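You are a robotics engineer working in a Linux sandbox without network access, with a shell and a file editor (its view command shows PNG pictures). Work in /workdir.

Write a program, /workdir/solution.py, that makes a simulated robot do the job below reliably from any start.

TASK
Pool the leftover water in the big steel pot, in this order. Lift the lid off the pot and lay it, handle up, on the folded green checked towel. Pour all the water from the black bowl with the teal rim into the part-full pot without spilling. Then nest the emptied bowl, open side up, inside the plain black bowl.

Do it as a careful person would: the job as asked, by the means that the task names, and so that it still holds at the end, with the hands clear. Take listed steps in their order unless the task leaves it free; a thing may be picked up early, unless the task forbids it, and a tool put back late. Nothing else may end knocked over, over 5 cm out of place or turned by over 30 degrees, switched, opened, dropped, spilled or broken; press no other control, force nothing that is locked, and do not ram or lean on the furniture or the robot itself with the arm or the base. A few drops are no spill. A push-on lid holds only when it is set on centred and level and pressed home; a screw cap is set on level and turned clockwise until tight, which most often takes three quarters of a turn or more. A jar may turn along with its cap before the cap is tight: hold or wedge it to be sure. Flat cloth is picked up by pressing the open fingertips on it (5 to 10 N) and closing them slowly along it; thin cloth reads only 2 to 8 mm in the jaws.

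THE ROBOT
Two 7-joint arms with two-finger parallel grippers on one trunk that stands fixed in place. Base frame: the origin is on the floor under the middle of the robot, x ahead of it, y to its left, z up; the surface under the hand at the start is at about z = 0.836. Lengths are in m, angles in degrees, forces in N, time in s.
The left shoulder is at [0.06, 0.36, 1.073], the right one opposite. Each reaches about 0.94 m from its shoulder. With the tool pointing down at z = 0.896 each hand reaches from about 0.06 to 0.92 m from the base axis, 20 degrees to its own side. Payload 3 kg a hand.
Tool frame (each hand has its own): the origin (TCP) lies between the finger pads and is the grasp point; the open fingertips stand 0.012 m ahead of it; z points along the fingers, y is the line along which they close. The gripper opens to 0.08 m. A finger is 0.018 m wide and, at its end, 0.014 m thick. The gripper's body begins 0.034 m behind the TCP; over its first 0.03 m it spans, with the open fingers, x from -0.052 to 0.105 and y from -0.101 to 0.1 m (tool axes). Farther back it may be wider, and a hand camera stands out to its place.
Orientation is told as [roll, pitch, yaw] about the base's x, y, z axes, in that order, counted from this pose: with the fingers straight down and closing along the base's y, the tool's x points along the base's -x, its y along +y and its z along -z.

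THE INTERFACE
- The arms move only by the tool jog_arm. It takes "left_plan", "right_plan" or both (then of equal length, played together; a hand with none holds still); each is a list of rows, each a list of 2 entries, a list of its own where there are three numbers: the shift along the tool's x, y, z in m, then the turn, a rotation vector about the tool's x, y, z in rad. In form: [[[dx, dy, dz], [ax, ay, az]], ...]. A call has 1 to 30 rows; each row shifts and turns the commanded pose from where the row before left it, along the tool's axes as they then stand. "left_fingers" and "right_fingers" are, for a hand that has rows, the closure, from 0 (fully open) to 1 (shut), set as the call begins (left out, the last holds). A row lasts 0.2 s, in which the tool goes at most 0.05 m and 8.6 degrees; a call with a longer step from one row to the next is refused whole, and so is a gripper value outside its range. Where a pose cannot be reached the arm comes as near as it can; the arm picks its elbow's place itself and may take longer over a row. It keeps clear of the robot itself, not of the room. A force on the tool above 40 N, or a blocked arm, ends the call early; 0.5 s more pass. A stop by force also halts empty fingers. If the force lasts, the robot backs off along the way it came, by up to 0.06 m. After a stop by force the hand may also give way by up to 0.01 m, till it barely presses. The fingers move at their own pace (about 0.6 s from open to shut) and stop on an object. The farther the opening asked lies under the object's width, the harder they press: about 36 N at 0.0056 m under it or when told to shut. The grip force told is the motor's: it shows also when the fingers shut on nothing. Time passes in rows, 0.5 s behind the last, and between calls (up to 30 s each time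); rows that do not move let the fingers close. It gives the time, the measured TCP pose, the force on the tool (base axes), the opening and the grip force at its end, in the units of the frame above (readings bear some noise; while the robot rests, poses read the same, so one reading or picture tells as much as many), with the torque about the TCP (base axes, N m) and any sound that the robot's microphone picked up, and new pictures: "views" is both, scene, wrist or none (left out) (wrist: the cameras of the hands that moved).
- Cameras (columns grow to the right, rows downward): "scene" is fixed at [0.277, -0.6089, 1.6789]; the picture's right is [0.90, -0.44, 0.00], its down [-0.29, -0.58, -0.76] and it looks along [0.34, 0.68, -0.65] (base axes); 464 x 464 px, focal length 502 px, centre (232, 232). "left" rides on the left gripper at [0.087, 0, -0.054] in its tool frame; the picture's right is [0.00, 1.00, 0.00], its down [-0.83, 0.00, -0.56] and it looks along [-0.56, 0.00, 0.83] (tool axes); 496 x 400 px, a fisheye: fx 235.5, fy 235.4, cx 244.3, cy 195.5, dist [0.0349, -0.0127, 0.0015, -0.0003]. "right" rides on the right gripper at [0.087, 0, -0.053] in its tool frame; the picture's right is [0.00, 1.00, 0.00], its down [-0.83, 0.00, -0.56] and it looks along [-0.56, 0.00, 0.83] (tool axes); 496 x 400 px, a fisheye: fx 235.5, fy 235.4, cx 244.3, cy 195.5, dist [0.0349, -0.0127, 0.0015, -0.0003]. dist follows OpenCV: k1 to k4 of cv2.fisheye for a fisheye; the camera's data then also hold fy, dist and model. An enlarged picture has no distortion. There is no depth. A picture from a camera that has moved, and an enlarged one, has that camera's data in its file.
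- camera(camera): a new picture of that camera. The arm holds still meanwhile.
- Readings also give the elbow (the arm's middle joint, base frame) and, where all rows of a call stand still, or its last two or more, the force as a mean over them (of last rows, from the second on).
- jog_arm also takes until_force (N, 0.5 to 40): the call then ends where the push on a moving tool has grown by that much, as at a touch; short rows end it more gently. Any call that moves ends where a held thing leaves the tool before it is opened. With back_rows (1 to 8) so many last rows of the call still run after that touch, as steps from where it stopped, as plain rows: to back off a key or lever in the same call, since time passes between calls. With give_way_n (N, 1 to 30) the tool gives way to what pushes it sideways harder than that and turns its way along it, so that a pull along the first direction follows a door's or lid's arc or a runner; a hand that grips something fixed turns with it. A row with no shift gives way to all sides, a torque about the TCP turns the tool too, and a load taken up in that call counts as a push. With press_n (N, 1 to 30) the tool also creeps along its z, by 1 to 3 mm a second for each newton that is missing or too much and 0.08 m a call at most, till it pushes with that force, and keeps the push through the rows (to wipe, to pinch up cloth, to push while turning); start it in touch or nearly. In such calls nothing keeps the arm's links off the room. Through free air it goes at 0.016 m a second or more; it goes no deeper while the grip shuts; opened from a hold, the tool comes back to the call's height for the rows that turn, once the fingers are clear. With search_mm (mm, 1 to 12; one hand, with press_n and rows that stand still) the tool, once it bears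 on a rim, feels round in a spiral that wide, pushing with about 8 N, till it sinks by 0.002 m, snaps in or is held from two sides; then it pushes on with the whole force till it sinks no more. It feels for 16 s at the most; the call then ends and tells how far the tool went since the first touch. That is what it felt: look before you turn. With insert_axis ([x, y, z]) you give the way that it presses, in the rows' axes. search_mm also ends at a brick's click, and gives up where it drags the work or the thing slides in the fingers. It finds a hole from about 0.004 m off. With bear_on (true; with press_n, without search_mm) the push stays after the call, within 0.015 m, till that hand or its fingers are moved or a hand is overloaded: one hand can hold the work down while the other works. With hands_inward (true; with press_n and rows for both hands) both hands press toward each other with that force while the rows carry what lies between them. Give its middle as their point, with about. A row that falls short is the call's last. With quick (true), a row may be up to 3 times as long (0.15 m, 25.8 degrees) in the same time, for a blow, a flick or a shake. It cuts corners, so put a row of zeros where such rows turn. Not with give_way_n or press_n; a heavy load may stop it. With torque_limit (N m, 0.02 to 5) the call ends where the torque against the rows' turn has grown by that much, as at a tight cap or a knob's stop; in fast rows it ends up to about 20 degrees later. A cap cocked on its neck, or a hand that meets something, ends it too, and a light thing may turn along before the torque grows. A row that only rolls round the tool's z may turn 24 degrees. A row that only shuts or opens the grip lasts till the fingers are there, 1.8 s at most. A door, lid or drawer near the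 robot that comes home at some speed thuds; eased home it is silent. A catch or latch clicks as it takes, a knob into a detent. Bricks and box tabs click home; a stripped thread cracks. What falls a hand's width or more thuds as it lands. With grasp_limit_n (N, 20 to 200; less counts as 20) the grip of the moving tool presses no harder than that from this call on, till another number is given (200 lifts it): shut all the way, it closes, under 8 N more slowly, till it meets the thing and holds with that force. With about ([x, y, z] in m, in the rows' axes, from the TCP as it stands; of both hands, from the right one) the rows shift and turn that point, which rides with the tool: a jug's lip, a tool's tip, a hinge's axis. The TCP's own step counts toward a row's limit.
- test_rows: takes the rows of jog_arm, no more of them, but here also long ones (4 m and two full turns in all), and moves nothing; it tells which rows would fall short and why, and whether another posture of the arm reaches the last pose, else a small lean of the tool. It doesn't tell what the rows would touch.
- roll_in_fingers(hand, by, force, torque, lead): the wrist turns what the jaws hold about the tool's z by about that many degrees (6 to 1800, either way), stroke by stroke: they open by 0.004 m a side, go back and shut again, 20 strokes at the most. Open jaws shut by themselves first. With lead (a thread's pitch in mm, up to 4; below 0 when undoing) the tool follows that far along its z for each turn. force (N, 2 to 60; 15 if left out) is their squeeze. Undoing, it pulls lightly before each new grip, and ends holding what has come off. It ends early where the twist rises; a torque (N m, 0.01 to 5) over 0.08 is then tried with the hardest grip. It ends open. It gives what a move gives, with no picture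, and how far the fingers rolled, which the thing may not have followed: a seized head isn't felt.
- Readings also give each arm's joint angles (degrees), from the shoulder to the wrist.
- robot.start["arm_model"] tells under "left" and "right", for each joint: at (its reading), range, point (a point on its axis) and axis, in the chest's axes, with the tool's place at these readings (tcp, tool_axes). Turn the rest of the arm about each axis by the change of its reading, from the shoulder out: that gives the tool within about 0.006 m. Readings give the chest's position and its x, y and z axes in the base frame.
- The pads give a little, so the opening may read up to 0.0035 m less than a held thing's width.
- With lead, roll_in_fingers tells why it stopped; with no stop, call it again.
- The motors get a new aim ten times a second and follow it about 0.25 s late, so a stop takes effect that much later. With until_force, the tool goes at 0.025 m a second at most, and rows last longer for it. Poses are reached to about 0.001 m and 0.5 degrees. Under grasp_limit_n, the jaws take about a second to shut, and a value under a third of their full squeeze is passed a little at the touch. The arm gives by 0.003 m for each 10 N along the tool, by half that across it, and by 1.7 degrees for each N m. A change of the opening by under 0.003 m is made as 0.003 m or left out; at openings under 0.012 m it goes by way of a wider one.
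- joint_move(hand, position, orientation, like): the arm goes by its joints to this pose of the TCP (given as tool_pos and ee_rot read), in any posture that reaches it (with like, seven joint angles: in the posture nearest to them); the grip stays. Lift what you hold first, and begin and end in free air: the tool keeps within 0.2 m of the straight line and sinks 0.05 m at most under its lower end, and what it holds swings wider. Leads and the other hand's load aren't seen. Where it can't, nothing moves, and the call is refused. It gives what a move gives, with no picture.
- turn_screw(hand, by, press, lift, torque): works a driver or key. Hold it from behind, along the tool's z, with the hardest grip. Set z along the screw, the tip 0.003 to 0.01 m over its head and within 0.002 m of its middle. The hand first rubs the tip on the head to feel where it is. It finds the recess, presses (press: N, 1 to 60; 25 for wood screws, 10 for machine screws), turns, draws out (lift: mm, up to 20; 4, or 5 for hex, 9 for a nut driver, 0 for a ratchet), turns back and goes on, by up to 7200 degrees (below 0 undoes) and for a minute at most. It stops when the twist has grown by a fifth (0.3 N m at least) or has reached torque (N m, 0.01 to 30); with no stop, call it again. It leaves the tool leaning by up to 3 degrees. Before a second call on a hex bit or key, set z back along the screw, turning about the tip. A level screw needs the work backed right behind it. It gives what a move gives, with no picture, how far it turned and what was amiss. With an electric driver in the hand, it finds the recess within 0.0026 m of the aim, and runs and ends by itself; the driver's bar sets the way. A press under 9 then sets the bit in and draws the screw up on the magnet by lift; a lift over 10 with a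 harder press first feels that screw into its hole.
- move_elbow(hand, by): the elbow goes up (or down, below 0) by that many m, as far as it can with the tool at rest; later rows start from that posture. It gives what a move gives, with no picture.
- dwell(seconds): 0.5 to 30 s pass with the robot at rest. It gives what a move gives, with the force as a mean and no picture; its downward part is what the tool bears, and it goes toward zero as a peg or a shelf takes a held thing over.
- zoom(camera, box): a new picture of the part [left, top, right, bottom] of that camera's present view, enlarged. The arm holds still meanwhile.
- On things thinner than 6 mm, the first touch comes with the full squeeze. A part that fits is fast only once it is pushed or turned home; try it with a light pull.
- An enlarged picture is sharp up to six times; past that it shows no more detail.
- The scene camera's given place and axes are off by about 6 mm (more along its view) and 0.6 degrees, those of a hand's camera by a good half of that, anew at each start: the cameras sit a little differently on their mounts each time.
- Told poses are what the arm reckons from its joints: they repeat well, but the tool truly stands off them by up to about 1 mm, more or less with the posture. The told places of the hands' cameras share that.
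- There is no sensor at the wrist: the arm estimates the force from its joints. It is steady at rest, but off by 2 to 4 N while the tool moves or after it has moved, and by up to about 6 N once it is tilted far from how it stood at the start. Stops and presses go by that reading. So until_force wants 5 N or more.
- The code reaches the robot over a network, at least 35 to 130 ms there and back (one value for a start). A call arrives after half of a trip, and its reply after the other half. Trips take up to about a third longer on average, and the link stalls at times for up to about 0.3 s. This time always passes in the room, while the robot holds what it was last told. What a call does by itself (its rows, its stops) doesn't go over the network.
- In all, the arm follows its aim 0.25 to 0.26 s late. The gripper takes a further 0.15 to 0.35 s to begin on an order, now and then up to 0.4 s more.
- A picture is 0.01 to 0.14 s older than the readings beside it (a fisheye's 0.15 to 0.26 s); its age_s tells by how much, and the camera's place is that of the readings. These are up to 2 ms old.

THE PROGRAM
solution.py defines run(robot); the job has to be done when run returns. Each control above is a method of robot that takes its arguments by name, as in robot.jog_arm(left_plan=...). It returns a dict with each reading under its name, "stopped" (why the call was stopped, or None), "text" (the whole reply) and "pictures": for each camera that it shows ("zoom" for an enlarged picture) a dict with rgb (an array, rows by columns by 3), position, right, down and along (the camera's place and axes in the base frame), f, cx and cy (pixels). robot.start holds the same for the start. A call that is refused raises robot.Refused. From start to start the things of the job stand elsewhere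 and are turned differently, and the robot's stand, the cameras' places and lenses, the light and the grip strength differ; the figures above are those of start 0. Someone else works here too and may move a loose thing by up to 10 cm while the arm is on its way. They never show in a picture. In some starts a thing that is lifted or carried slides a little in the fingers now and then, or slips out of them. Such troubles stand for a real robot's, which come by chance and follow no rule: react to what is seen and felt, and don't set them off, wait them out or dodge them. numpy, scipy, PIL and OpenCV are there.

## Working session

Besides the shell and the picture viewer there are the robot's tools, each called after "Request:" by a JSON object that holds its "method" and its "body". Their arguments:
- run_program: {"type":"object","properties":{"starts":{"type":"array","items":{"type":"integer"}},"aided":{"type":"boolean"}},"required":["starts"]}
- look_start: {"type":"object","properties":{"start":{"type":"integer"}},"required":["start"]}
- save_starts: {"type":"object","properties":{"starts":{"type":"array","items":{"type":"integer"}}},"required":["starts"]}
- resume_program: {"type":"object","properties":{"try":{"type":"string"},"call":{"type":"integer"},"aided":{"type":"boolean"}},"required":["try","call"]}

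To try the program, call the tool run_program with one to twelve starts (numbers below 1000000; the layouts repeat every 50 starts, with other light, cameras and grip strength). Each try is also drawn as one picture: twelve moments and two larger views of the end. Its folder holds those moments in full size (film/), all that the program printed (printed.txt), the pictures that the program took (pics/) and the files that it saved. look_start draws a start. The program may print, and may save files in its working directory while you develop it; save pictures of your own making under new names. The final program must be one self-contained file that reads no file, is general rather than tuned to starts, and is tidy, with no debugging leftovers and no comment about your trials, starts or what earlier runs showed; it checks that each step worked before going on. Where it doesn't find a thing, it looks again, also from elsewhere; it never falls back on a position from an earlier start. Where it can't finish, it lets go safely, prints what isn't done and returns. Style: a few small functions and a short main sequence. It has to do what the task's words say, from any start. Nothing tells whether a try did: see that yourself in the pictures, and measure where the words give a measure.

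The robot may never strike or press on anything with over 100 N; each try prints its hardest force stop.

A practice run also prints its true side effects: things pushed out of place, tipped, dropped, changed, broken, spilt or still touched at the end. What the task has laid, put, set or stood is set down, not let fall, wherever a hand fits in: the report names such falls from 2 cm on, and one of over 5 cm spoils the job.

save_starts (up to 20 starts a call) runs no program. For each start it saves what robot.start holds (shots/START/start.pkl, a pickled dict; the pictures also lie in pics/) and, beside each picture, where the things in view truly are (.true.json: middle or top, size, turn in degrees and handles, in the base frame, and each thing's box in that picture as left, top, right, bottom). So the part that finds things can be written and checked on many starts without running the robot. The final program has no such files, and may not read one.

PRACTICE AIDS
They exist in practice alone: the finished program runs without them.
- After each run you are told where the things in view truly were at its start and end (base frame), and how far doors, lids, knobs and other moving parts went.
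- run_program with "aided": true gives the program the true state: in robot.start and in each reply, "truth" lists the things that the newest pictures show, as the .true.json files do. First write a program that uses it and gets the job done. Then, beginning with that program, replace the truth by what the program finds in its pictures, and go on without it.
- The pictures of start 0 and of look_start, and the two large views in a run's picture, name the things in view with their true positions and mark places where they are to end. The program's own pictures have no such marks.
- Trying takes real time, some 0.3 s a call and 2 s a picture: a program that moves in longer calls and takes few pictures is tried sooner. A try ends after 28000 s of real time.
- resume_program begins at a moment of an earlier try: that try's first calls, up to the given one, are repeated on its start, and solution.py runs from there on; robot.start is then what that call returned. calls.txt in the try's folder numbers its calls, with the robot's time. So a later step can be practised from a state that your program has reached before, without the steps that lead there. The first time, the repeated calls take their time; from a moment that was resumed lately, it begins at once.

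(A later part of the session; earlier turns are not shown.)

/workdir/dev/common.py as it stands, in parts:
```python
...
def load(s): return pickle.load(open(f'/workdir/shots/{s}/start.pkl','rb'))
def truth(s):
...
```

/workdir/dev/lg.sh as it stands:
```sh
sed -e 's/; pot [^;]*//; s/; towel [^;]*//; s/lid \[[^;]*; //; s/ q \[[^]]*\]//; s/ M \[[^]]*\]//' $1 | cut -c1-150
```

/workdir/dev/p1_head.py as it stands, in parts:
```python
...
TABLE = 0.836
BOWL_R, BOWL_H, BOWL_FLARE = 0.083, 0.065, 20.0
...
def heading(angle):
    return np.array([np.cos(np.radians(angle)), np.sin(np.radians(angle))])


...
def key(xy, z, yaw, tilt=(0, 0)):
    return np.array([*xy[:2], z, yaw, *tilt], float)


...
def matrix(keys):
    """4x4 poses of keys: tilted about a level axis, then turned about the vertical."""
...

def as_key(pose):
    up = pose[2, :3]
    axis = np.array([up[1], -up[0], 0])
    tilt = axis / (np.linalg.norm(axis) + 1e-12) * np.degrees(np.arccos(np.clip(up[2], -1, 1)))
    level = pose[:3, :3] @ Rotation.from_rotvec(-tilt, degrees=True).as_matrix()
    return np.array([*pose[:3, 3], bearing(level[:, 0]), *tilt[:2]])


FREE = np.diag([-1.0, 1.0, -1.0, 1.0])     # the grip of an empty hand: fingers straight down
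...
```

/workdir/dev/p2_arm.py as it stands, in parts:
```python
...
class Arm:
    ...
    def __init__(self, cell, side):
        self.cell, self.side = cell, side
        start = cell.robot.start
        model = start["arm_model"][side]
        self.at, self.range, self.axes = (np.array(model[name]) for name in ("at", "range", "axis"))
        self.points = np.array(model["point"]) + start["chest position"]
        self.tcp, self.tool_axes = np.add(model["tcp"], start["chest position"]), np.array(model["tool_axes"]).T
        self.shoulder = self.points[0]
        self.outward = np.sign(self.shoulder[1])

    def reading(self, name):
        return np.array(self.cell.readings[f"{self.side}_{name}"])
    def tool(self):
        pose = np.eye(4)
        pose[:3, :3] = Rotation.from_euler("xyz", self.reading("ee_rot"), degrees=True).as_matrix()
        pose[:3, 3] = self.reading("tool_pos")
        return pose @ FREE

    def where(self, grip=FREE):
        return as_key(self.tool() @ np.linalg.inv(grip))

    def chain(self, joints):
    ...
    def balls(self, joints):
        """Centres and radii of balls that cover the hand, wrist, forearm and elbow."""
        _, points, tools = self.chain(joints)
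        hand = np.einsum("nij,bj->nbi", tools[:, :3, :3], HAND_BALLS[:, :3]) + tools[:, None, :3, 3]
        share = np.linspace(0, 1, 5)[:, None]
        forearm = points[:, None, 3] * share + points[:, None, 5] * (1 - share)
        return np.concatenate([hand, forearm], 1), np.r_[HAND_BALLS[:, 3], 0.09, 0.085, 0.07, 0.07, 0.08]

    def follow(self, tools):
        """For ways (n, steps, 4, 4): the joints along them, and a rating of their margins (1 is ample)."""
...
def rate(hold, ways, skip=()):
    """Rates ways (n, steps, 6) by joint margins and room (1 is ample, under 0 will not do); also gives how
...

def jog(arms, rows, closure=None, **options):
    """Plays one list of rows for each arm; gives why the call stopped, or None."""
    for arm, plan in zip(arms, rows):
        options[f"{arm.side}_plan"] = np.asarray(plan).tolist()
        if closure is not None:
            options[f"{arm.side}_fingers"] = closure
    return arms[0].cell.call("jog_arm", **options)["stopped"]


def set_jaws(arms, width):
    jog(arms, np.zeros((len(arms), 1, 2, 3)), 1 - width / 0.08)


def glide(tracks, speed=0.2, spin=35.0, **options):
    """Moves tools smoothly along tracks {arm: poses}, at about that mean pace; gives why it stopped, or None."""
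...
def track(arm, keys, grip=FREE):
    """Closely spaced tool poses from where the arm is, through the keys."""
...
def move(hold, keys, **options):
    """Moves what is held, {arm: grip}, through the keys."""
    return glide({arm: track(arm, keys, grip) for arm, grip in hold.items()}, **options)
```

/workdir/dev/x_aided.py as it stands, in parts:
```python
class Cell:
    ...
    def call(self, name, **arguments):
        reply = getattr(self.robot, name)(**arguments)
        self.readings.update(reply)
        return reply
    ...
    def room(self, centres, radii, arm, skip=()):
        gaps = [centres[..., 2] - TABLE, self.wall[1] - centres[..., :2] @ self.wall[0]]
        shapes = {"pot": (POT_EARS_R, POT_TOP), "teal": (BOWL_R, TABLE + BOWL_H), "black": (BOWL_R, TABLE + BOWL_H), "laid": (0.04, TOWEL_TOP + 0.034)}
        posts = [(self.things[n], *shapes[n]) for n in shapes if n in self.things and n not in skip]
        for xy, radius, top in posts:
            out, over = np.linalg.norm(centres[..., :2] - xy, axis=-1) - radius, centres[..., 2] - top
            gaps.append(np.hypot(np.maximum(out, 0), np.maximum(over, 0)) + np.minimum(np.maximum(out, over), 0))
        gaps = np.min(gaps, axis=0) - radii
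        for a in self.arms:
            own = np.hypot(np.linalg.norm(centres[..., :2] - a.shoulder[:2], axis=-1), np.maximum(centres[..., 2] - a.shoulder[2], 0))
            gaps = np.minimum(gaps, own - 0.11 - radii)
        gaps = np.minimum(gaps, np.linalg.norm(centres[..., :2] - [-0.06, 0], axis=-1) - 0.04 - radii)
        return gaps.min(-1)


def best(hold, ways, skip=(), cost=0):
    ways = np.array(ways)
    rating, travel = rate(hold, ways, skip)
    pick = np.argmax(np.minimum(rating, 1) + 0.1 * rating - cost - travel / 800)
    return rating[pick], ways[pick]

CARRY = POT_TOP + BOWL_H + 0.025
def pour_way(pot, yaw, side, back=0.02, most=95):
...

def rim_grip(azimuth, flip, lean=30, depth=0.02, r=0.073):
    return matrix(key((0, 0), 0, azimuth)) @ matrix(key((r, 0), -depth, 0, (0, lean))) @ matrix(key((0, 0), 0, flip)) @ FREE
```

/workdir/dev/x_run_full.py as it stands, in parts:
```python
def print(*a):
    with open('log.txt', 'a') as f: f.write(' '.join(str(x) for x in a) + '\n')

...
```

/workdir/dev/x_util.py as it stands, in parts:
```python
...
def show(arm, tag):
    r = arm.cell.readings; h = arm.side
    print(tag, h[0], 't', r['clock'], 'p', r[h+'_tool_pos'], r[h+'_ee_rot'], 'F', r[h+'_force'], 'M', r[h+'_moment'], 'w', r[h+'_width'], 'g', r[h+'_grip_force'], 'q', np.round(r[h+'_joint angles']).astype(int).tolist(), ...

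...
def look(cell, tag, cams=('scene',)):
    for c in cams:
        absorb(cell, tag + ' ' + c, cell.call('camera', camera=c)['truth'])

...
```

```bash
cd /workdir; cat > dev/t_plan2.py <<'EOF'
import sys,time; sys.path.insert(0,'/workdir/dev')
from common import *
exec(open('/workdir/dev/p1_head.py').read()+open('/workdir/dev/p2_arm.py').read()+open('/workdir/dev/x_aided.py').read())
np.set_printoptions(precision=2,suppress=True,linewidth=200)
class R: pass
s=int(sys.argv[1])
r=R(); r.start=load(s); T=truth(s); c=Cell(r)
c.things={k:T[k][:2] for k in ('pot','teal','black')}; c.things['laid']=T['towel'][:2]
n=heading(T['pot_yaw']+82); c.wall=(n,n@T['pot'][:2]+0.235); t=c.things
L,Rr=c.arms; print(L.range.tolist(), Rr.range.tolist(), L.at, t)
for fl,fr in itertools.product((-90,90),(90,-90)):
  hold={L:rim_grip(0,fl),Rr:rim_grip(180,fr)}
  for sd in (90,-90):
    for y in (30,60,90,120,150):
        way=np.array([pour_way(t['pot'],y,sd,0.02,85)])
        o=''
        for a,g in hold.items():
            course,m=a.follow(matrix(way)@g); ce,ra=a.balls(course.reshape(-1,7))
            o+=f' | m{m[0]:5.1f} room{c.room(ce,ra,a,("teal",)).min():6.3f} q0 {np.round(course[0,0]).astype(int)} q1 {np.round(course[0,-1]).astype(int)}'
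        print(fl,fr,sd,y,f'{rate(hold,way,("teal",))[0][0]:5.1f}',o)
EOF
python3 dev/t_plan2.py 1 | sed 's/  */ /g'
```

```text
[[-164.0, 164.0], [-99.0, 99.0], [-164.0, 164.0], [6.0, 174.0], [-164.0, 164.0], [-33.0, 179.0], [-209.0, 119.0]] [[-164.0, 164.0], [-99.0, 99.0], [-164.0, 164.0], [6.0, 174.0], [-164.0, 164.0], [-33.0, 179.0], [-209.0, 119.0]] [ 1.43 -6.05 5.42 100. 0.58 86.05 6.79] {'pot': array([ 0.56, -0.17]), 'teal': array([0.28, 0.09]), 'black': array([0.31, 0.33]), 'laid': array([0.63, 0.14])}
-90 90 90 30 -49.6 | m-49.6 room 0.009 q0 [ 30 58 19 30 11 98 -15] q1 [ 25 29 10 86 97 55 -114] | m -0.0 room-0.037 q0 [ 6 -23 0 145 23 32 50] q1 [-51 -75 64 157 -38 -1 101]
-90 90 90 60 -79.5 | m-12.8 room 0.009 q0 [28 57 14 30 18 90 6] q1 [ 33 17 6 100 133 29 -138] | m-79.5 room-0.047 q0 [ 3 -7 -1 125 34 50 13] q1 [ 7 -8 17 159 28 -33 -9]
-90 90 90 90 -37.2 | m-37.2 room-0.018 q0 [32 29 0 78 29 60 20] q1 [ 60 22 -16 119 20 -33 -5] | m 1.0 room 0.013 q0 [ 3 9 0 103 32 69 -9] q1 [ 8 -17 1 139 141 34 -145]
-90 90 90 120 -25.9 | m-25.9 room 0.014 q0 [ 36 11 -1 107 21 37 51] q1 [ 49 5 1 117 -110 55 119] | m 2.0 room-0.013 q0 [ 8 25 0 79 28 89 -26] q1 [ 3 -5 -1 130 106 62 -125]
-90 90 90 150 -20.8 | m-20.8 room 0.013 q0 [ 40 1 0 121 -10 29 107] q1 [ 65 17 -2 103 -84 90 119] | m 1.3 room-0.048 q0 [ 15 39 0 55 22 107 -43] q1 [ -1 12 1 110 86 88 -119]
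-90 90 -90 30 -101.2 | m-101.2 room 0.024 q0 [ 30 28 0 74 26 94 -32] q1 [ 31 64 16 21 8 164 18] | m 1.1 room 0.057 q0 [ 22 -31 10 153 8 28 86] q1 [ 12 -18 -11 143 84 85 52]
-90 90 -90 60 -43.1 | m-43.1 room-0.017 q0 [ 35 8 0 105 33 68 -8] q1 [ 19 71 32 20 45 147 75] | m 1.0 room 0.057 q0 [ 22 -37 -1 154 27 42 34] q1 [ -3 4 -4 119 64 118 47]
-90 90 -90 90 0.3 | m 1.9 room 0.006 q0 [ 45 -1 0 120 31 43 25] q1 [ 25 39 2 69 73 120 64] | m 1.6 room 0.006 q0 [ 7 -27 -2 142 32 65 -8] q1 [ -3 26 0 86 48 143 41]
-90 90 -90 120 -3.4 | m 1.4 room 0.057 q0 [ 54 1 0 121 7 28 79] q1 [ 32 15 -1 105 87 87 57] | m -0.1 room-0.069 q0 [ 0 -9 -1 122 25 84 -37] q1 [ 1 62 8 27 47 175 51]
-90 90 -90 150 -20.5 | m-20.5 room 0.056 q0 [ 79 13 -23 105 -14 37 119] q1 [ 44 5 -1 117 113 52 49] | m-19.7 room-0.054 q0 [ 1 9 0 98 15 99 -60] q1 [ 32 60 -27 35 -32 165 -59]
-90 -90 90 30 -49.6 | m-49.6 room 0.009 q0 [ 30 58 19 30 11 98 -15] q1 [ 25 29 10 86 97 55 -114] | m 0.8 room 0.057 q0 [ 8 -23 -2 145 21 32 -129] q1 [ -1 -30 28 151 -98 50 -48]
-90 -90 90 60 -74.6 | m-12.8 room 0.009 q0 [28 57 14 30 18 90 6] q1 [ 33 17 6 100 133 29 -138] | m-74.6 room 0.003 q0 [ 4 -7 -2 125 33 50 -167] q1 [ -16 -10 38 159 26 -33 -184]
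-90 -90 90 90 -302.7 | m-37.2 room-0.018 q0 [32 29 0 78 29 60 20] q1 [ 60 22 -16 119 20 -33 -5] | m-302.7 room 0.014 q0 [ 1 9 2 103 32 69 -189] q1 [ -16 -17 26 137 150 30 -209]
-90 -90 90 120 -249.9 | m-25.9 room 0.014 q0 [ 36 11 -1 107 21 37 51] q1 [ 49 5 1 117 -110 55 119] | m-249.9 room-0.013 q0 [ 1 25 9 79 24 88 -204] q1 [ -7 -6 10 130 109 57 -209]
-90 -90 90 150 -75.4 | m-20.8 room 0.013 q0 [ 40 1 0 121 -10 29 107] q1 [ 65 17 -2 103 -84 90 119] | m-75.4 room-0.048 q0 [ 0 41 27 56 7 105 -209] q1 [ -61 99 107 116 -39 46 -209]
-90 -90 -90 30 -101.2 | m-101.2 room 0.024 q0 [ 30 28 0 74 26 94 -32] q1 [ 31 64 16 21 8 164 18] | m 1.1 room 0.013 q0 [ 32 -31 0 153 -2 28 -86] q1 [ 16 -18 -15 143 83 84 -128]
-90 -90 -90 60 -43.1 | m-43.1 room-0.017 q0 [ 35 8 0 105 33 68 -8] q1 [ 19 71 32 20 45 147 75] | m 1.0 room 0.013 q0 [ 25 -37 -4 154 25 41 -144] q1 [ -2 4 -5 119 64 118 -133]
-90 -90 -90 90 0.3 | m 1.9 room 0.006 q0 [ 45 -1 0 120 31 43 25] q1 [ 25 39 2 69 73 120 64] | m 1.2 room 0.006 q0 [ 16 -27 -10 143 28 63 -185] q1 [ -4 26 0 86 48 143 -139]
-90 -90 -90 120 -16.4 | m 1.4 room 0.057 q0 [ 54 1 0 121 7 28 79] q1 [ 32 15 -1 105 87 87 57] | m-16.4 room-0.069 q0 [ 11 -9 -11 122 24 83 -209] q1 [ 0 62 10 28 46 174 -127]
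-90 -90 -90 150 -28.6 | m-20.5 room 0.056 q0 [ 79 13 -23 105 -14 37 119] q1 [ 44 5 -1 117 113 52 49] | m-28.6 room-0.055 q0 [ 6 9 -6 98 16 99 119] q1 [ 37 65 -42 35 -28 162 110]
90 90 90 30 -60.7 | m-60.7 room 0.002 q0 [ 30 58 20 30 10 98 -195] q1 [ -16 97 103 89 -49 25 -209] | m -0.0 room-0.037 q0 [ 6 -23 0 145 23 32 50] q1 [-51 -75 64 157 -38 -1 101]
90 90 90 60 -79.5 | m-29.1 room-0.004 q0 [ 27 57 15 30 17 90 -173] q1 [ -3 38 42 102 -43 -33 -168] | m-79.5 room-0.047 q0 [ 3 -7 -1 125 34 50 13] q1 [ 7 -8 17 159 28 -33 -9]
90 90 90 90 -32.8 | m-32.8 room-0.006 q0 [ 30 29 2 78 28 60 -159] q1 [ 72 24 -31 119 17 -33 -177] | m 1.0 room 0.013 q0 [ 3 9 0 103 32 69 -9] q1 [ 8 -17 1 139 141 34 -145]
90 90 90 120 -0.7 | m 1.1 room 0.057 q0 [ 35 11 0 107 21 36 -129] q1 [ 51 5 0 117 -110 55 -50] | m 2.0 room-0.013 q0 [ 8 25 0 79 28 89 -26] q1 [ 3 -5 -1 130 106 62 -125]
90 90 90 150 -2.4 | m 1.4 room 0.057 q0 [ 40 1 0 121 -10 29 -73] q1 [ 62 17 1 103 -85 91 -58] | m 1.3 room-0.048 q0 [ 15 39 0 55 22 107 -43] q1 [ -1 12 1 110 86 88 -119]
90 90 -90 30 -100.3 | m-100.3 room-0.033 q0 [ 21 28 12 74 21 93 -209] q1 [ 29 65 21 21 8 163 -157] | m 1.1 room 0.057 q0 [ 22 -31 10 153 8 28 86] q1 [ 12 -18 -11 143 84 85 52]
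90 90 -90 60 -43.1 | m-43.1 room-0.018 q0 [ 33 8 2 105 32 68 -188] q1 [ 19 71 33 20 44 147 -105] | m 1.0 room 0.057 q0 [ 22 -37 -1 154 27 42 34] q1 [ -3 4 -4 119 64 118 47]
90 90 -90 90 0.3 | m 1.9 room 0.006 q0 [ 45 -1 0 120 31 43 -155] q1 [ 24 39 2 69 72 120 -116] | m 1.6 room 0.006 q0 [ 7 -27 -2 142 32 65 -8] q1 [ -3 26 0 86 48 143 41]
90 90 -90 120 -3.4 | m 1.4 room 0.013 q0 [ 54 1 0 121 7 28 -101] q1 [ 31 15 -1 105 87 87 -123] | m -0.1 room-0.069 q0 [ 0 -9 -1 122 25 84 -37] q1 [ 1 62 8 27 47 175 51]
90 90 -90 150 -19.7 | m 1.0 room 0.013 q0 [ 58 12 0 104 -22 38 -47] q1 [ 43 5 1 117 113 51 -131] | m-19.7 room-0.054 q0 [ 1 9 0 98 15 99 -60] q1 [ 32 60 -27 35 -32 165 -59]
90 -90 90 30 -60.7 | m-60.7 room 0.002 q0 [ 30 58 20 30 10 98 -195] q1 [ -16 97 103 89 -49 25 -209] | m 0.8 room 0.057 q0 [ 8 -23 -2 145 21 32 -129] q1 [ -1 -30 28 151 -98 50 -48]
90 -90 90 60 -74.6 | m-29.1 room-0.004 q0 [ 27 57 15 30 17 90 -173] q1 [ -3 38 42 102 -43 -33 -168] | m-74.6 room 0.003 q0 [ 4 -7 -2 125 33 50 -167] q1 [ -16 -10 38 159 26 -33 -184]
90 -90 90 90 -302.7 | m-32.8 room-0.006 q0 [ 30 29 2 78 28 60 -159] q1 [ 72 24 -31 119 17 -33 -177] | m-302.7 room 0.014 q0 [ 1 9 2 103 32 69 -189] q1 [ -16 -17 26 137 150 30 -209]
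90 -90 90 120 -249.9 | m 1.1 room 0.057 q0 [ 35 11 0 107 21 36 -129] q1 [ 51 5 0 117 -110 55 -50] | m-249.9 room-0.013 q0 [ 1 25 9 79 24 88 -204] q1 [ -7 -6 10 130 109 57 -209]
90 -90 90 150 -75.4 | m 1.4 room 0.057 q0 [ 40 1 0 121 -10 29 -73] q1 [ 62 17 1 103 -85 91 -58] | m-75.4 room-0.048 q0 [ 0 41 27 56 7 105 -209] q1 [ -61 99 107 116 -39 46 -209]
90 -90 -90 30 -100.3 | m-100.3 room-0.033 q0 [ 21 28 12 74 21 93 -209] q1 [ 29 65 21 21 8 163 -157] | m 1.1 room 0.013 q0 [ 32 -31 0 153 -2 28 -86] q1 [ 16 -18 -15 143 83 84 -128]
90 -90 -90 60 -43.1 | m-43.1 room-0.018 q0 [ 33 8 2 105 32 68 -188] q1 [ 19 71 33 20 44 147 -105] | m 1.0 room 0.013 q0 [ 25 -37 -4 154 25 41 -144] q1 [ -2 4 -5 119 64 118 -133]
90 -90 -90 90 0.3 | m 1.9 room 0.006 q0 [ 45 -1 0 120 31 43 -155] q1 [ 24 39 2 69 72 120 -116] | m 1.2 room 0.006 q0 [ 16 -27 -10 143 28 63 -185] q1 [ -4 26 0 86 48 143 -139]
90 -90 -90 120 -16.4 | m 1.4 room 0.013 q0 [ 54 1 0 121 7 28 -101] q1 [ 31 15 -1 105 87 87 -123] | m-16.4 room-0.069 q0 [ 11 -9 -11 122 24 83 -209] q1 [ 0 62 10 28 46 174 -127]
90 -90 -90 150 -28.6 | m 1.0 room 0.013 q0 [ 58 12 0 104 -22 38 -47] q1 [ 43 5 1 117 113 51 -131] | m-28.6 room-0.055 q0 [ 6 9 -6 98 16 99 119] q1 [ 37 65 -42 35 -28 162 110]
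```

```bash
cd /workdir; python3 - <<'EOF'
import re
s=open('dev/p2_arm.py').read()
s=s.replace('''        self.outward = np.sign(self.shoulder[1])
''','''        self.outward = np.sign(self.shoulder[1])
        self.aim = self.tool()
''')
s=s.replace('''        return as_key(self.tool() @ np.linalg.inv(grip))
''','''        return as_key(self.aim @ np.linalg.inv(grip))

    def reckon(self, rows, trust):
        """Carries the commanded pose on by the rows, then draws it toward the measured one."""
        for shift, turn in rows:
            self.aim = self.aim @ rigid(shift, turn)
        off = np.linalg.inv(self.aim) @ self.tool()
        turn = Rotation.from_matrix(off[:3, :3]).as_rotvec()
        if np.linalg.norm(off[:3, 3]) > 0.008 or np.linalg.norm(turn) > 0.06:
            trust = 1
        self.aim = self.aim @ rigid(trust * off[:3, 3], trust * turn)
''')
s=s.replace('''def jog(arms, rows, closure=None, **options):''','''def jog(arms, rows, closure=None, trust=0.25, **options):''')
s=s.replace('''    return arms[0].cell.call("jog_arm", **options)["stopped"]
''','''    stopped = arms[0].cell.call("jog_arm", **options)["stopped"]
    for arm, plan in zip(arms, rows):
        arm.reckon(plan, 1 if stopped else trust)
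    return stopped
''')
s=s.replace('''jog(arms, np.zeros((len(arms), 1, 2, 3)), 1 - width / 0.08)''','''jog(arms, np.zeros((len(arms), 1, 2, 3)), 1 - width / 0.08, trust=0)''')
open('dev/p2_arm.py','w').write(s)
s=open('dev/p1_head.py').read()
s=s.replace('''def as_key(pose):''','''def rigid(shift, turn):
    pose = np.eye(4)
    pose[:3, :3], pose[:3, 3] = Rotation.from_rotvec(turn).as_matrix(), shift
    return pose


def as_key(pose):''')
open('dev/p1_head.py','w').write(s)
s=open('dev/x_aided.py').read()
s=s.replace('[-0.06, 0]','[-0.16, 0]')
s=s.replace('''def rim_grip(azimuth, flip, lean=30, depth=0.02, r=0.073):
    return matrix(key((0, 0), 0, azimuth)) @ matrix(key((r, 0), -depth, 0, (0, lean))) @ matrix(key((0, 0), 0, flip)) @ FREE''','''def rim_grip(azimuth, flip, back=0, lean=30, depth=0.02, r=0.073):
    return matrix(key((0, 0), 0, azimuth)) @ matrix(key((r, 0), -depth, 0, (0, lean))) @ matrix(key((0, 0), 0, 0, (back, 0))) @ matrix(key((0, 0), 0, flip)) @ FREE''')
open('dev/x_aided.py','w').write(s)
EOF
cat > dev/x_two2.py <<'EOF'
def both(cell, tag):
    for a in cell.arms: show(a, tag)
def run(robot):
    cell = Cell(robot); t = cell.things; L, R = cell.arms
    look(cell, 'begin', ('scene', 'left'))
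    if 'teal' not in t: raise Exception
    t['laid'] = t['lid'][:2]
    rim = TABLE + BOWL_H; yaws = np.arange(-30, 211, 10); plans = []
    for fl, fr in itertools.product((-90, 90), (90, -90)):
        hold = {L: rim_grip(0, fl), R: rim_grip(180, fr)}
        a = best(hold, [[key(t['teal'], z, y) for z in np.linspace(CARRY, rim, 4)] for y in yaws], ('teal',))
        b = best(hold, [pour_way(t['pot'], y, -90, 0.06, 88) for y in yaws], ('teal',))
        print(fl, fr, a[0], a[1][0, 3], b[0], b[1][0, 3])
        plans.append((min(a[0], b[0]), hold, a[1], b[1]))
    _, hold, take, pour = max(plans, key=lambda p: p[0]); yaw = take[0, 3]
    def apart(z, by):
        return {L: key(t['teal'] + by * heading(yaw), z, yaw), R: key(t['teal'] - by * heading(yaw), z, yaw)}
    def go(poses, **o):
        return glide({a: track(a, [poses[a]], hold[a]) for a in poses}, **o)
    p = apart(CARRY, 0.04)
    go({L: p[L]}); go({R: p[R]}); both(cell, 'high')
    set_jaws([L, R], 0.04)
    go(apart(rim + 0.05, 0.015)); both(cell, 'hover'); look(cell, 'hover', ('left', 'right', 'scene'))
    go(apart(rim, 0), speed=0.05); both(cell, 'at')
    set_jaws([L, R], 0); both(cell, 'shut'); look(cell, 'shut', ('left', 'right'))
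    for z in np.linspace(rim, CARRY, 7)[1:]:
        s = move(hold, [key(t['teal'], z, yaw)], speed=0.04, trust=0); both(cell, 'lift'); look(cell, 'lift', ('left',))
        if s: return
    move(hold, [pour[0]], speed=0.07, spin=15, trust=0); both(cell, 'over'); look(cell, 'over', ('left', 'scene'))
    move(hold, pour[1:5], speed=0.06, spin=11, trust=0); both(cell, 'pour'); look(cell, 'pour', ('left', 'scene'))
    move(hold, pour[5:], speed=0.06, spin=16, trust=0); both(cell, 'pour'); cell.call('dwell', seconds=2); look(cell, 'pour', ('left', 'scene'))
    move(hold, pour[-2::-1], trust=0); both(cell, 'level'); look(cell, 'level', ('left', 'scene'))
EOF
cat dev/p1_head.py dev/p2_arm.py dev/x_aided.py dev/x_util.py dev/x_two2.py > solution.py; python3 -c "import solution"; sed -n 18,24p runs/006_start2/calls.txt
```

```text
18 32.1 s jog_arm
19 33.2 s jog_arm
20 36.0 s jog_arm
21 36.1 s camera
22 36.2 s camera
23 41.0 s jog_arm
24 41.8 s jog_arm
```

Request:
{"method": "resume_program", "body": {"try": "runs/006_start2", "call": 22, "aided": true}}

```text
start 2: the program ran to its end; ended at 102 s after 41 calls; force stops 4, the hardest at 49 N; side effects: spilled 62 ml or g; black bowl is still touched; something was spilt; picture: runs/011_start2/film.png
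truly, at the start (base frame, m): pot lid middle [0.562, -0.118, 1.026], turned -130.0 degrees; folded tea towel middle [0.708, 0.282, 0.844], turned -10.0 degrees; plastic bowl middle [0.351, 0.182, 0.869], turned 79.0 degrees; stock pot middle [0.562, -0.118, 0.942], turned -82.0 degrees; black bowl top [0.471, 0.512, 0.84], turned 19.0 degrees
truly, at the end (base frame, m): pot lid middle [0.653, 0.283, 0.87], turned 165.0 degrees; folded tea towel middle [0.708, 0.282, 0.844], turned -10.0 degrees; plastic bowl middle [0.409, 0.135, 1.11], turned 38.0 degrees; stock pot middle [0.562, -0.118, 0.942], turned -82.0 degrees; black bowl top [0.471, 0.512, 0.84], turned 19.0 degrees; plastic bowl middle [0.471, 0.512, 0.869], turned 19.0 degrees
```

```bash
cd /workdir; cat runs/011_start2/log.txt | sed -e 's/; pot [^;]*//; s/; towel [^;]*//; s/lid \[[^;]*; //' | cut -c1-250
```

```text
   TRUTH begin scene 36.2 bowl [0.351, 0.182, 0.869] y79 t0; bowl [0.471, 0.512, 0.869] y19 t0
   TRUTH begin left 36.2 bowl [0.351, 0.182, 0.869] y79 t0; bowl [0.471, 0.512, 0.869] y19 t0
-90 90 1.064226715092471 10.0 1.2984505208900174 90.0
-90 -90 1.3485007134203313 10.0 0.5560535456675687 90.0
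90 90 0.5031833311684799 0.0 0.5559952076833031 90.0
90 -90 0.5031833311684799 0.0 0.5559952076833031 90.0
high l t 55.4 p [0.462, 0.2015, 1.1178] [-30.3, 0.1, -79.9] F [-1.4, -0.5, 0.5] M [0.02, -0.34, -0.04] w 0.0405 g 0.2 q [-9, -5, 23, 115, 14, 98, -68]  []
high r t 55.4 p [0.2394, 0.1623, 1.1169] [29.8, 0.1, -80.2] F [-0.2, 1.5, -0.8] M [0.11, -0.02, -0.29] w 0.08 g 0.0 q [80, -6, -2, 124, -34, 56, -184]  []
hover l t 58.8 p [0.4364, 0.1978, 0.9311] [-30.1, 0.2, -80.0] F [-1.0, 1.3, 2.5] M [-0.1, -0.3, 0.19] w 0.0405 g 0.0 q [-6, 4, 24, 134, 12, 69, -69]  []
hover r t 58.8 p [0.2644, 0.1666, 0.9312] [29.9, 0.1, -80.2] F [-0.1, 0.0, -0.9] M [0.07, 0.02, -0.08] w 0.0401 g 0.1 q [84, 11, -12, 130, -48, 34, -168]  []
   TRUTH hover left 58.8 bowl [0.351, 0.182, 0.869] y79 t0; bowl [0.471, 0.512, 0.869] y19 t0
   TRUTH hover right 58.8 bowl [0.351, 0.182, 0.869] y79 t0; bowl [0.471, 0.512, 0.869] y19 t0
   TRUTH hover scene 58.8 bowl [0.351, 0.182, 0.869] y79 t0; bowl [0.471, 0.512, 0.869] y19 t0
at l t 61.5 p [0.4229, 0.1957, 0.8814] [-30.1, 0.2, -80.0] F [-1.5, -0.4, 2.0] M [0.03, -0.36, 0.04] w 0.0405 g 0.0 q [-6, 9, 24, 138, 12, 61, -69]  []
at r t 61.5 p [0.2794, 0.1694, 0.8811] [29.9, 0.2, -80.2] F [0.0, 0.9, -0.4] M [-0.01, 0.09, -0.09] w 0.0401 g 0.0 q [82, 19, -12, 128, -52, 28, -163]  []
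shut l t 62.7 p [0.4233, 0.1959, 0.8815] [-29.4, 0.2, -79.8] F [0.3, 0.5, 2.0] M [0.08, -0.65, 0.06] w 0.0068 g 22.9 q [-5, 9, 24, 138, 12, 61, -69]  []
shut r t 62.7 p [0.279, 0.1691, 0.8807] [29.2, 0.3, -80.0] F [-2.0, -0.2, -1.0] M [0.16, 0.48, -0.24] w 0.0068 g 23.2 q [82, 19, -12, 128, -51, 28, -164]  []
   TRUTH shut left 62.7 bowl [0.351, 0.182, 0.869] y79 t0; bowl [0.471, 0.512, 0.869] y19 t0
   TRUTH shut right 62.7 bowl [0.351, 0.182, 0.869] y79 t0; bowl [0.471, 0.512, 0.869] y19 t0
lift l t 65.2 p [0.4227, 0.1957, 0.9201] [-29.4, 0.2, -79.9] F [0.8, 1.2, -2.5] M [-0.01, -0.64, -0.13] w 0.0067 g 23.0 q [-6, 3, 24, 137, 13, 66, -69]  []
lift r t 65.2 p [0.2783, 0.1691, 0.9212] [29.3, 0.1, -80.2] F [-0.1, 0.5, -5.1] M [-0.26, 0.64, -0.52] w 0.0068 g 23.2 q [81, 13, -10, 129, -47, 32, -169]  []
   TRUTH lift left 65.2 bowl [0.351, 0.182, 0.908] y79 t1; bowl [0.471, 0.512, 0.869] y19 t0
lift l t 67.6 p [0.4228, 0.196, 0.9593] [-29.4, 0.2, -79.9] F [-2.6, 0.9, -2.4] M [0.01, -0.72, -0.31] w 0.0067 g 23.1 q [-6, -1, 24, 136, 14, 72, -69]  []
lift r t 67.6 p [0.2788, 0.1692, 0.96] [29.9, -0.1, -79.9] F [0.6, 0.8, -4.4] M [-0.29, 0.65, -0.6] w 0.007 g 23.2 q [80, 9, -9, 129, -45, 36, -173]  []
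   TRUTH lift left 67.6 bowl [0.351, 0.182, 0.947] y79 t1; bowl [0.471, 0.512, 0.869] y19 t0
lift l t 69.9 p [0.4232, 0.1954, 0.9988] [-29.5, 0.1, -80.3] F [-4.5, 1.5, -1.3] M [-0.1, -0.73, -0.29] w 0.0068 g 23.1 q [-6, -5, 24, 133, 15, 79, -70]  []
lift r t 69.9 p [0.2798, 0.1686, 0.9998] [30.0, 0.1, -79.6] F [3.8, 0.8, -4.6] M [-0.07, 0.62, -0.18] w 0.0068 g 23.2 q [80, 5, -8, 128, -42, 40, -177]  []
   TRUTH lift left 69.9 bowl [0.352, 0.183, 0.988] y80 t0; bowl [0.471, 0.512, 0.869] y19 t0
lift l t 72.1 p [0.4235, 0.1961, 1.0378] [-29.4, 0.1, -80.4] F [-6.1, -0.1, -2.1] M [0.14, -0.79, -0.4] w 0.0068 g 22.6 q [-6, -8, 23, 130, 15, 85, -69]  []
lift r t 72.1 p [0.2803, 0.17, 1.0392] [30.0, 0.0, -79.7] F [4.5, 0.3, -3.2] M [-0.13, 0.65, -0.41] w 0.0068 g 23.0 q [80, 1, -7, 126, -39, 44, -181]  []
   TRUTH lift left 72.1 bowl [0.352, 0.184, 1.027] y80 t0; bowl [0.471, 0.512, 0.869] y19 t0
lift l t 74.4 p [0.4239, 0.1975, 1.0774] [-29.4, 0.1, -80.4] F [-4.8, 2.1, -2.0] M [-0.22, -0.86, -0.07] w 0.0068 g 22.6 q [-10, -11, 26, 126, 16, 91, -70]  []
lift r t 74.4 p [0.2805, 0.1707, 1.0786] [30.0, 0.0, -79.7] F [2.5, 0.1, -1.3] M [-0.08, 0.54, -0.31] w 0.0068 g 23.4 q [80, -1, -6, 124, -36, 49, -185]  []
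   TRUTH lift left 74.4 bowl [0.353, 0.185, 1.066] y80 t0; bowl [0.471, 0.512, 0.869] y19 t0
lift l t 76.7 p [0.4248, 0.1979, 1.1165] [-29.4, 0.1, -80.4] F [-4.6, 2.3, -3.2] M [0.18, -0.67, -0.21] w 0.0068 g 22.9 q [-10, -12, 25, 122, 16, 96, -69]  []
lift r t 76.7 p [0.2811, 0.1715, 1.1174] [30.0, 0.0, -79.7] F [4.0, 0.1, -4.5] M [-0.05, 0.36, -0.27] w 0.0068 g 22.8 q [80, -3, -6, 121, -34, 54, -188]  []
   TRUTH lift left 76.7 bowl [0.353, 0.185, 1.105] y80 t0; bowl [0.471, 0.512, 0.869] y19 t0
over l t 89.3 p [0.4449, 0.1509, 1.1175] [-28.2, -1.8, -63.4] F [0.9, 0.9, -1.3] M [-0.29, -0.55, -0.55] w 0.0161 g 22.6 q [124, -86, -64, 119, -44, 105, 12] stopped in row 9 (right hand): the force on the tool passed its limit at 42 N (the reading [
over r t 89.3 p [0.3042, 0.1828, 1.1187] [28.8, 0.2, -140.8] F [-0.8, 2.9, -3.8] M [-0.05, 0.27, 0.43] w 0.0156 g 23.0 q [81, 17, -9, 90, -21, 90, -144] stopped in row 9 (right hand): the force on the tool passed its limit at 42 N (the reading []
   TRUTH over left 89.3 bowl [0.375, 0.165, 1.104] y57 t3; bowl [0.471, 0.512, 0.869] y19 t0
   TRUTH over scene 89.3 bowl [0.374, 0.164, 1.105] y57 t3; bowl [0.471, 0.512, 0.869] y19 t0
pour l t 93.7 p [0.4547, 0.1313, 1.1182] [-27.5, -1.5, -59.6] F [2.3, -0.1, -1.0] M [-0.03, -0.38, -0.84] w 0.0177 g 23.1 q [132, -94, -60, 116, -52, 109, 21] stopped in row 16 (right hand): the force on the tool passed its limit at 41 N (the readin 
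pour r t 93.7 p [0.3196, 0.1805, 1.119] [27.3, -0.8, -159.0] F [-2.7, 4.2, -0.4] M [-0.16, 0.25, 0.7] w 0.0163 g 22.9 q [78, 22, -10, 80, -14, 98, -132] stopped in row 16 (right hand): the force on the tool passed its limit at 41 N (the readin []
   TRUTH pour left 93.7 bowl [0.387, 0.151, 1.104] y48 t18; bowl [0.471, 0.512, 0.869] y19 t0
   TRUTH pour scene 93.7 bowl [0.387, 0.151, 1.104] y48 t18; bowl [0.471, 0.512, 0.869] y19 t0
pour l t 96.8 p [0.4625, 0.1188, 1.121] [-28.7, 3.7, -59.1] F [0.6, 1.5, 0.7] M [-0.13, -0.54, -0.55] w 0.0201 g 22.8 q [135, -89, -63, 111, -48, 110, 22] stopped in row 12 (right hand): the force on the tool passed its limit at 46 N (the readin []
pour r t 96.8 p [0.3312, 0.1783, 1.1208] [27.9, 3.7, -168.4] F [0.5, 1.7, -4.1] M [-0.1, 0.41, 0.49] w 0.0186 g 22.9 q [78, 23, -10, 79, -14, 100, -123] stopped in row 12 (right hand): the force on the tool passed its limit at 46 N (the readin []
   TRUTH pour left 99.4 bowl [0.397, 0.144, 1.106] y43 t23; bowl [0.471, 0.512, 0.869] y19 t0
   TRUTH pour scene 99.4 bowl [0.397, 0.144, 1.106] y43 t23; bowl [0.471, 0.512, 0.869] y19 t0
level l t 101.5 p [0.4717, 0.1065, 1.1264] [-29.7, 9.7, -60.3] F [-0.9, 1.2, 1.0] M [-0.31, -0.27, -1.24] w 0.0234 g 22.8 q [137, -78, -69, 104, -40, 110, 19] stopped in row 7 (right hand): the force on the tool passed its limit at 49 N (the reading 
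level r t 101.5 p [0.3455, 0.1743, 1.124] [26.9, 9.2, -176.2] F [-0.1, 0.7, -6.2] M [0.24, 0.29, 0.93] w 0.0211 g 23.2 q [77, 23, -11, 79, -16, 99, -115] stopped in row 7 (right hand): the force on the tool passed its limit at 49 N (the reading []
   TRUTH level left 101.5 bowl [0.409, 0.135, 1.109] y38 t27; bowl [0.471, 0.512, 0.869] y19 t0
   TRUTH level scene 101.5 bowl [0.409, 0.135, 1.11] y38 t27; bowl [0.471, 0.512, 0.869] y19 t0
```

View /workdir/runs/011_start2/film.png

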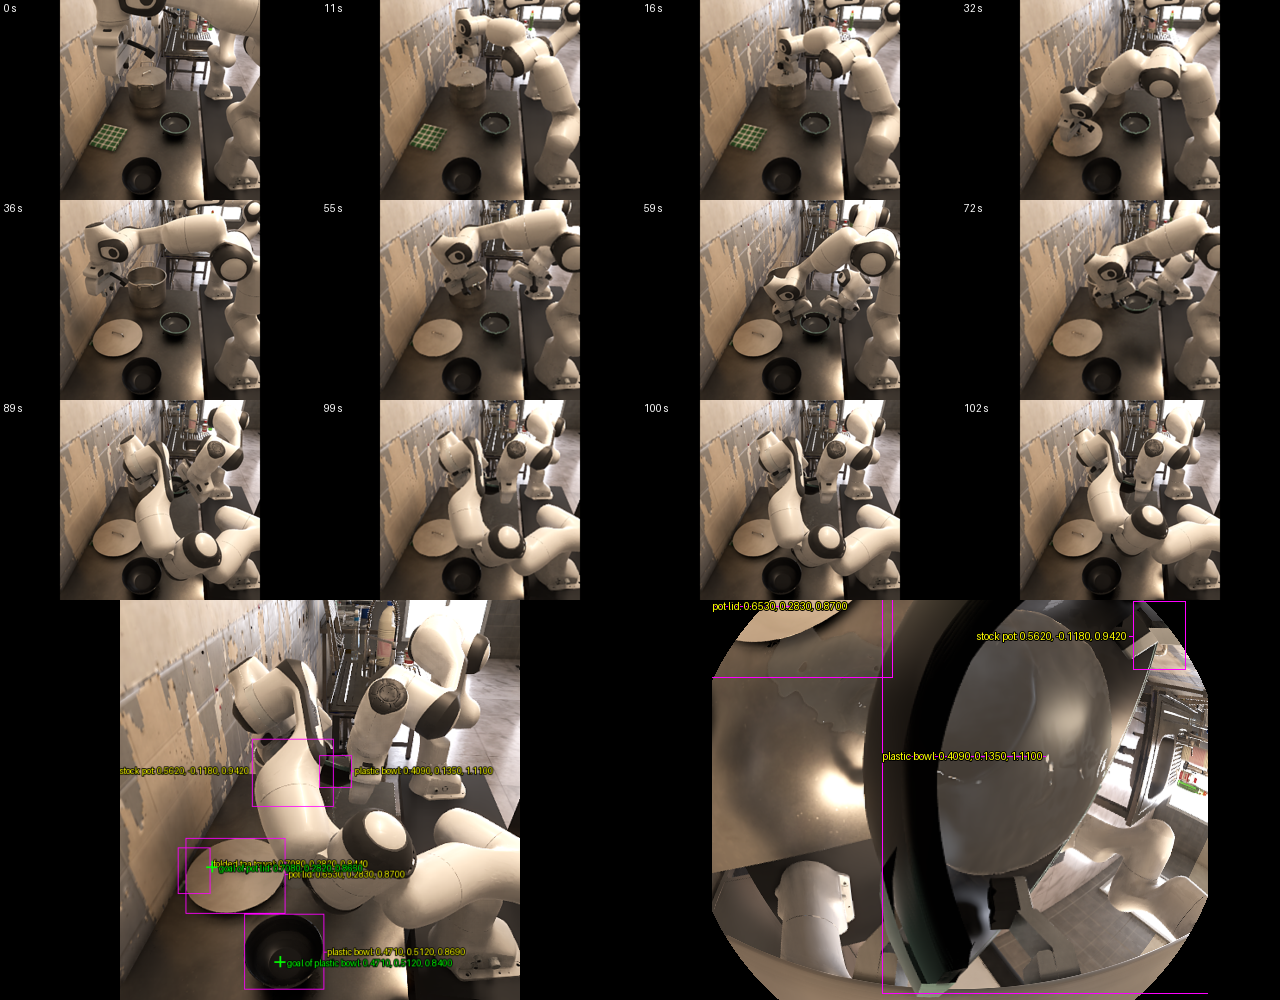

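```bash
cd /workdir; cat > dev/t_plan3.py <<'EOF'
import sys,time; sys.path.insert(0,'/workdir/dev')
from common import *
exec(open('/workdir/dev/p1_head.py').read()+open('/workdir/dev/p2_arm.py').read()+open('/workdir/dev/x_aided.py').read())
np.set_printoptions(precision=2,suppress=True,linewidth=200)
class R: pass
def pour_way(lip, yaw, side, most=88):
    toward = heading(yaw + side)
    keys = []
    for tilt in np.linspace(0, most, 7):
        z = CARRY - 0.045 * min(tilt / 60, 1)
        keys.append(key(lip - toward * BOWL_R * heading(tilt)[0], z + BOWL_R * heading(tilt)[1], yaw, tilt * heading(side + 90)))
    return np.array(keys)
for s in map(int,sys.argv[1:]) if sys.argv[1:] else range(0,40):
    r=R(); r.start=load(s); T=truth(s); c=Cell(r)
    c.things={k:T[k][:2] for k in ('pot','teal','black')}; c.things['laid']=T['towel'][:2]
    n=heading(T['pot_yaw']+82); c.wall=(n,n@T['pot'][:2]+0.235); t=c.things
    t0=time.time(); o=''; L,Rr=c.arms; yaws=np.arange(-30,181,15); res=[]
    for back in (0,20):
      for fl,fr in itertools.product((-90,90),(90,-90)):
        hold={L:rim_grip(0,fl,-back),Rr:rim_grip(180,fr,back)}
        pours=np.array([pour_way(t['pot']-0.06*heading(y+sd),y,sd) for y in range(45,136,15) for sd in (-70,-90,-110)])
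        pr,_=rate(hold,pours,('teal',)); top=pours[np.argsort(-pr)[:2]]
        ways=[]
        for y in yaws:
            lo,hi=key(t['teal'],TABLE+BOWL_H,y),key(t['teal'],CARRY,y)
            for p in top: ways.append(np.vstack([np.linspace(lo,hi,4,endpoint=False),np.linspace(hi,p[0],4,endpoint=False),p]))
        ra,_=rate(hold,np.array(ways),('teal',)); k=np.argmax(ra)
        res.append((ra[k],pr.max(),back,fl,fr,ways[k][0,3],ways[k][-1,3]))
    res.sort(reverse=True)
    print(f'{s:2d} teal{t["teal"]} pot{t["pot"]} black{t["black"]}',' | '.join('%.1f (%.1f) b%d %d %d y%d>%d'%x for x in res[:2]),'%.1fs'%(time.time()-t0),flush=True)
EOF
python3 dev/t_plan3.py
```

```text
 0 teal[0.36 0.28] pot[ 0.61 -0.07] black[0.49 0.53] 0.9 (0.9) b0 -90 -90 y30>75 | 0.3 (1.8) b0 -90 90 y90>90 2.2s
 1 teal[0.28 0.09] pot[ 0.56 -0.17] black[0.31 0.33] 0.5 (0.9) b0 -90 -90 y-15>90 | 0.4 (0.6) b20 -90 -90 y0>105 1.6s
 2 teal[0.35 0.18] pot[ 0.56 -0.12] black[0.47 0.51] 0.7 (0.9) b0 -90 -90 y30>75 | 0.6 (0.6) b20 -90 -90 y30>105 1.4s
 3 teal[0.29 0.01] pot[ 0.56 -0.07] black[0.52 0.5 ] 0.5 (0.7) b20 -90 -90 y30>90 | -0.1 (1.4) b0 -90 90 y90>90 2.1s
 4 teal[0.43 0.2 ] pot[ 0.56 -0.12] black[0.3  0.46] 0.8 (0.9) b0 -90 -90 y15>75 | 0.6 (0.6) b20 -90 -90 y30>105 1.8s
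 5 teal[ 0.28 -0.1 ] pot[ 0.56 -0.22] black[0.3  0.23] -0.7 (0.7) b20 -90 -90 y15>90 | -1.3 (1.0) b20 90 90 y135>120 1.3s
 6 teal[0.33 0.06] pot[ 0.61 -0.07] black[0.35 0.43] 0.9 (1.0) b20 -90 -90 y15>60 | 0.7 (0.9) b0 -90 -90 y30>75 1.3s
 7 teal[0.29 0.02] pot[ 0.56 -0.07] black[0.29 0.38] 0.5 (0.7) b20 -90 -90 y30>90 | -0.2 (1.4) b0 -90 90 y90>90 1.3s
 8 teal[0.3  0.28] pot[ 0.56 -0.12] black[0.37 0.54] 0.7 (0.9) b0 -90 -90 y30>75 | -0.2 (1.3) b0 -90 90 y60>90 1.4s
 9 teal[0.3  0.15] pot[ 0.56 -0.07] black[0.36 0.36] 0.5 (0.9) b0 -90 -90 y15>75 | -0.8 (0.7) b20 -90 -90 y45>90 1.4s
10 teal[0.34 0.26] pot[ 0.56 -0.07] black[0.4  0.53] 0.9 (0.9) b0 -90 -90 y30>75 | 0.7 (0.7) b20 -90 -90 y45>90 1.6s
11 teal[ 0.5  -0.01] pot[ 0.6  -0.27] black[0.72 0.24] -0.5 (-0.5) b20 -90 -90 y0>90 | -1.1 (-0.5) b20 90 -90 y30>90 1.4s
12 teal[0.35 0.07] pot[ 0.61 -0.17] black[0.37 0.31] 0.6 (0.9) b0 -90 -90 y0>75 | 0.6 (0.9) b20 -90 -90 y15>90 1.4s
13 teal[ 0.32 -0.01] pot[ 0.61 -0.17] black[0.33 0.39] 0.5 (0.9) b20 -90 -90 y0>90 | 0.4 (0.9) b0 -90 -90 y15>75 1.4s
14 teal[0.29 0.12] pot[ 0.56 -0.17] black[0.36 0.36] 0.6 (0.9) b0 -90 -90 y-15>90 | 0.4 (0.6) b20 -90 -90 y30>105 2.2s
15 teal[0.41 0.2 ] pot[ 0.56 -0.12] black[0.32 0.5 ] 0.7 (0.9) b0 -90 -90 y15>75 | 0.6 (0.6) b20 -90 -90 y30>105 2.4s
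16 teal[0.36 0.26] pot[ 0.56 -0.07] black[0.34 0.6 ] 0.9 (0.9) b0 -90 -90 y30>75 | 0.7 (0.7) b20 -90 -90 y45>90 2.5s
17 teal[ 0.36 -0.07] pot[ 0.61 -0.12] black[0.33 0.47] 0.4 (1.7) b0 -90 90 y90>90 | 0.3 (1.0) b20 90 90 y120>120 1.8s
18 teal[0.29 0.08] pot[ 0.56 -0.07] black[0.41 0.32] 0.6 (0.9) b0 -90 -90 y30>75 | 0.6 (0.7) b20 -90 -90 y15>90 1.4s
19 teal[0.3  0.13] pot[ 0.56 -0.17] black[0.44 0.4 ] 0.6 (0.9) b0 -90 -90 y0>90 | 0.5 (0.6) b20 -90 -90 y30>105 1.6s
20 teal[0.34 0.2 ] pot[ 0.56 -0.17] black[0.36 0.47] 0.6 (0.9) b0 -90 -90 y30>75 | 0.6 (0.6) b20 -90 -90 y45>105 2.3s
21 teal[0.32 0.08] pot[ 0.56 -0.12] black[0.38 0.47] 0.6 (0.9) b0 -90 -90 y30>75 | 0.5 (0.6) b20 -90 -90 y15>105 1.7s
22 teal[0.29 0.07] pot[ 0.56 -0.22] black[0.32 0.28] 0.4 (0.9) b0 -90 -90 y-15>90 | 0.2 (1.0) b20 90 90 y180>120 1.7s
23 teal[0.3  0.12] pot[ 0.56 -0.12] black[0.29 0.55] 0.6 (0.9) b0 -90 -90 y30>75 | 0.5 (0.6) b20 -90 -90 y30>105 1.7s
24 teal[ 0.31 -0.1 ] pot[ 0.56 -0.17] black[0.29 0.24] 0.1 (1.3) b0 -90 90 y105>90 | 0.1 (0.9) b0 90 90 y105>105 1.7s
25 teal[ 0.32 -0.12] pot[ 0.56 -0.32] black[0.29 0.15] -0.6 (0.5) b20 -90 -90 y-15>75 | -0.8 (0.6) b0 90 90 y180>90 1.5s
26 teal[0.32 0.08] pot[ 0.56 -0.12] black[0.32 0.53] 0.6 (0.9) b0 -90 -90 y30>75 | 0.5 (0.6) b20 -90 -90 y15>105 1.6s
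27 teal[0.42 0.27] pot[ 0.61 -0.07] black[0.52 0.57] 0.9 (1.0) b20 -90 -90 y45>90 | 0.9 (0.9) b0 -90 -90 y30>75 1.7s
28 teal[0.33 0.02] pot[ 0.61 -0.12] black[0.49 0.37] 0.6 (1.0) b20 -90 -90 y15>90 | 0.5 (1.7) b0 -90 90 y90>90 1.8s
29 teal[0.28 0.06] pot[ 0.56 -0.07] black[0.32 0.59] 0.6 (0.7) b20 -90 -90 y15>90 | 0.6 (0.9) b0 -90 -90 y30>75 1.6s
30 teal[0.38 0.19] pot[ 0.61 -0.12] black[0.54 0.45] 0.9 (0.9) b0 -90 -90 y15>75 | 0.8 (1.0) b20 -90 -90 y30>90 1.5s
31 teal[0.29 0.1 ] pot[ 0.56 -0.12] black[0.42 0.47] 0.6 (0.9) b0 -90 -90 y0>90 | 0.5 (0.6) b20 -90 -90 y30>105 1.5s
32 teal[0.44 0.28] pot[ 0.56 -0.12] black[0.43 0.49] 0.4 (0.9) b0 -90 -90 y30>75 | 0.2 (1.3) b0 -90 90 y45>90 1.4s
33 teal[ 0.34 -0.16] pot[ 0.61 -0.17] black[0.4  0.32] 0.4 (1.0) b20 90 90 y135>120 | 0.1 (0.6) b0 90 90 y105>105 1.5s
34 teal[0.31 0.16] pot[ 0.56 -0.07] black[0.4  0.54] 0.8 (0.9) b0 -90 -90 y30>75 | 0.7 (0.7) b20 -90 -90 y30>90 1.5s
35 teal[ 0.35 -0.04] pot[ 0.61 -0.12] black[0.35 0.53] 0.5 (1.7) b0 -90 90 y90>90 | 0.4 (1.0) b20 -90 -90 y30>90 1.6s
36 teal[ 0.31 -0.03] pot[ 0.56 -0.07] black[0.36 0.38] 0.3 (1.0) b20 90 90 y120>120 | 0.0 (1.4) b0 -90 90 y90>90 1.7s
37 teal[0.29 0.13] pot[ 0.56 -0.12] black[0.42 0.46] 0.6 (0.9) b0 -90 -90 y30>75 | 0.5 (0.6) b20 -90 -90 y30>105 2.4s
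38 teal[0.28 0.01] pot[ 0.56 -0.17] black[0.31 0.41] 0.3 (0.9) b0 -90 -90 y15>90 | 0.3 (0.6) b20 -90 -90 y0>105 2.3s
39 teal[0.36 0.24] pot[ 0.56 -0.07] black[0.31 0.6 ] 0.9 (0.9) b0 -90 -90 y30>75 | 0.7 (0.7) b20 -90 -90 y45>90 2.2s
```

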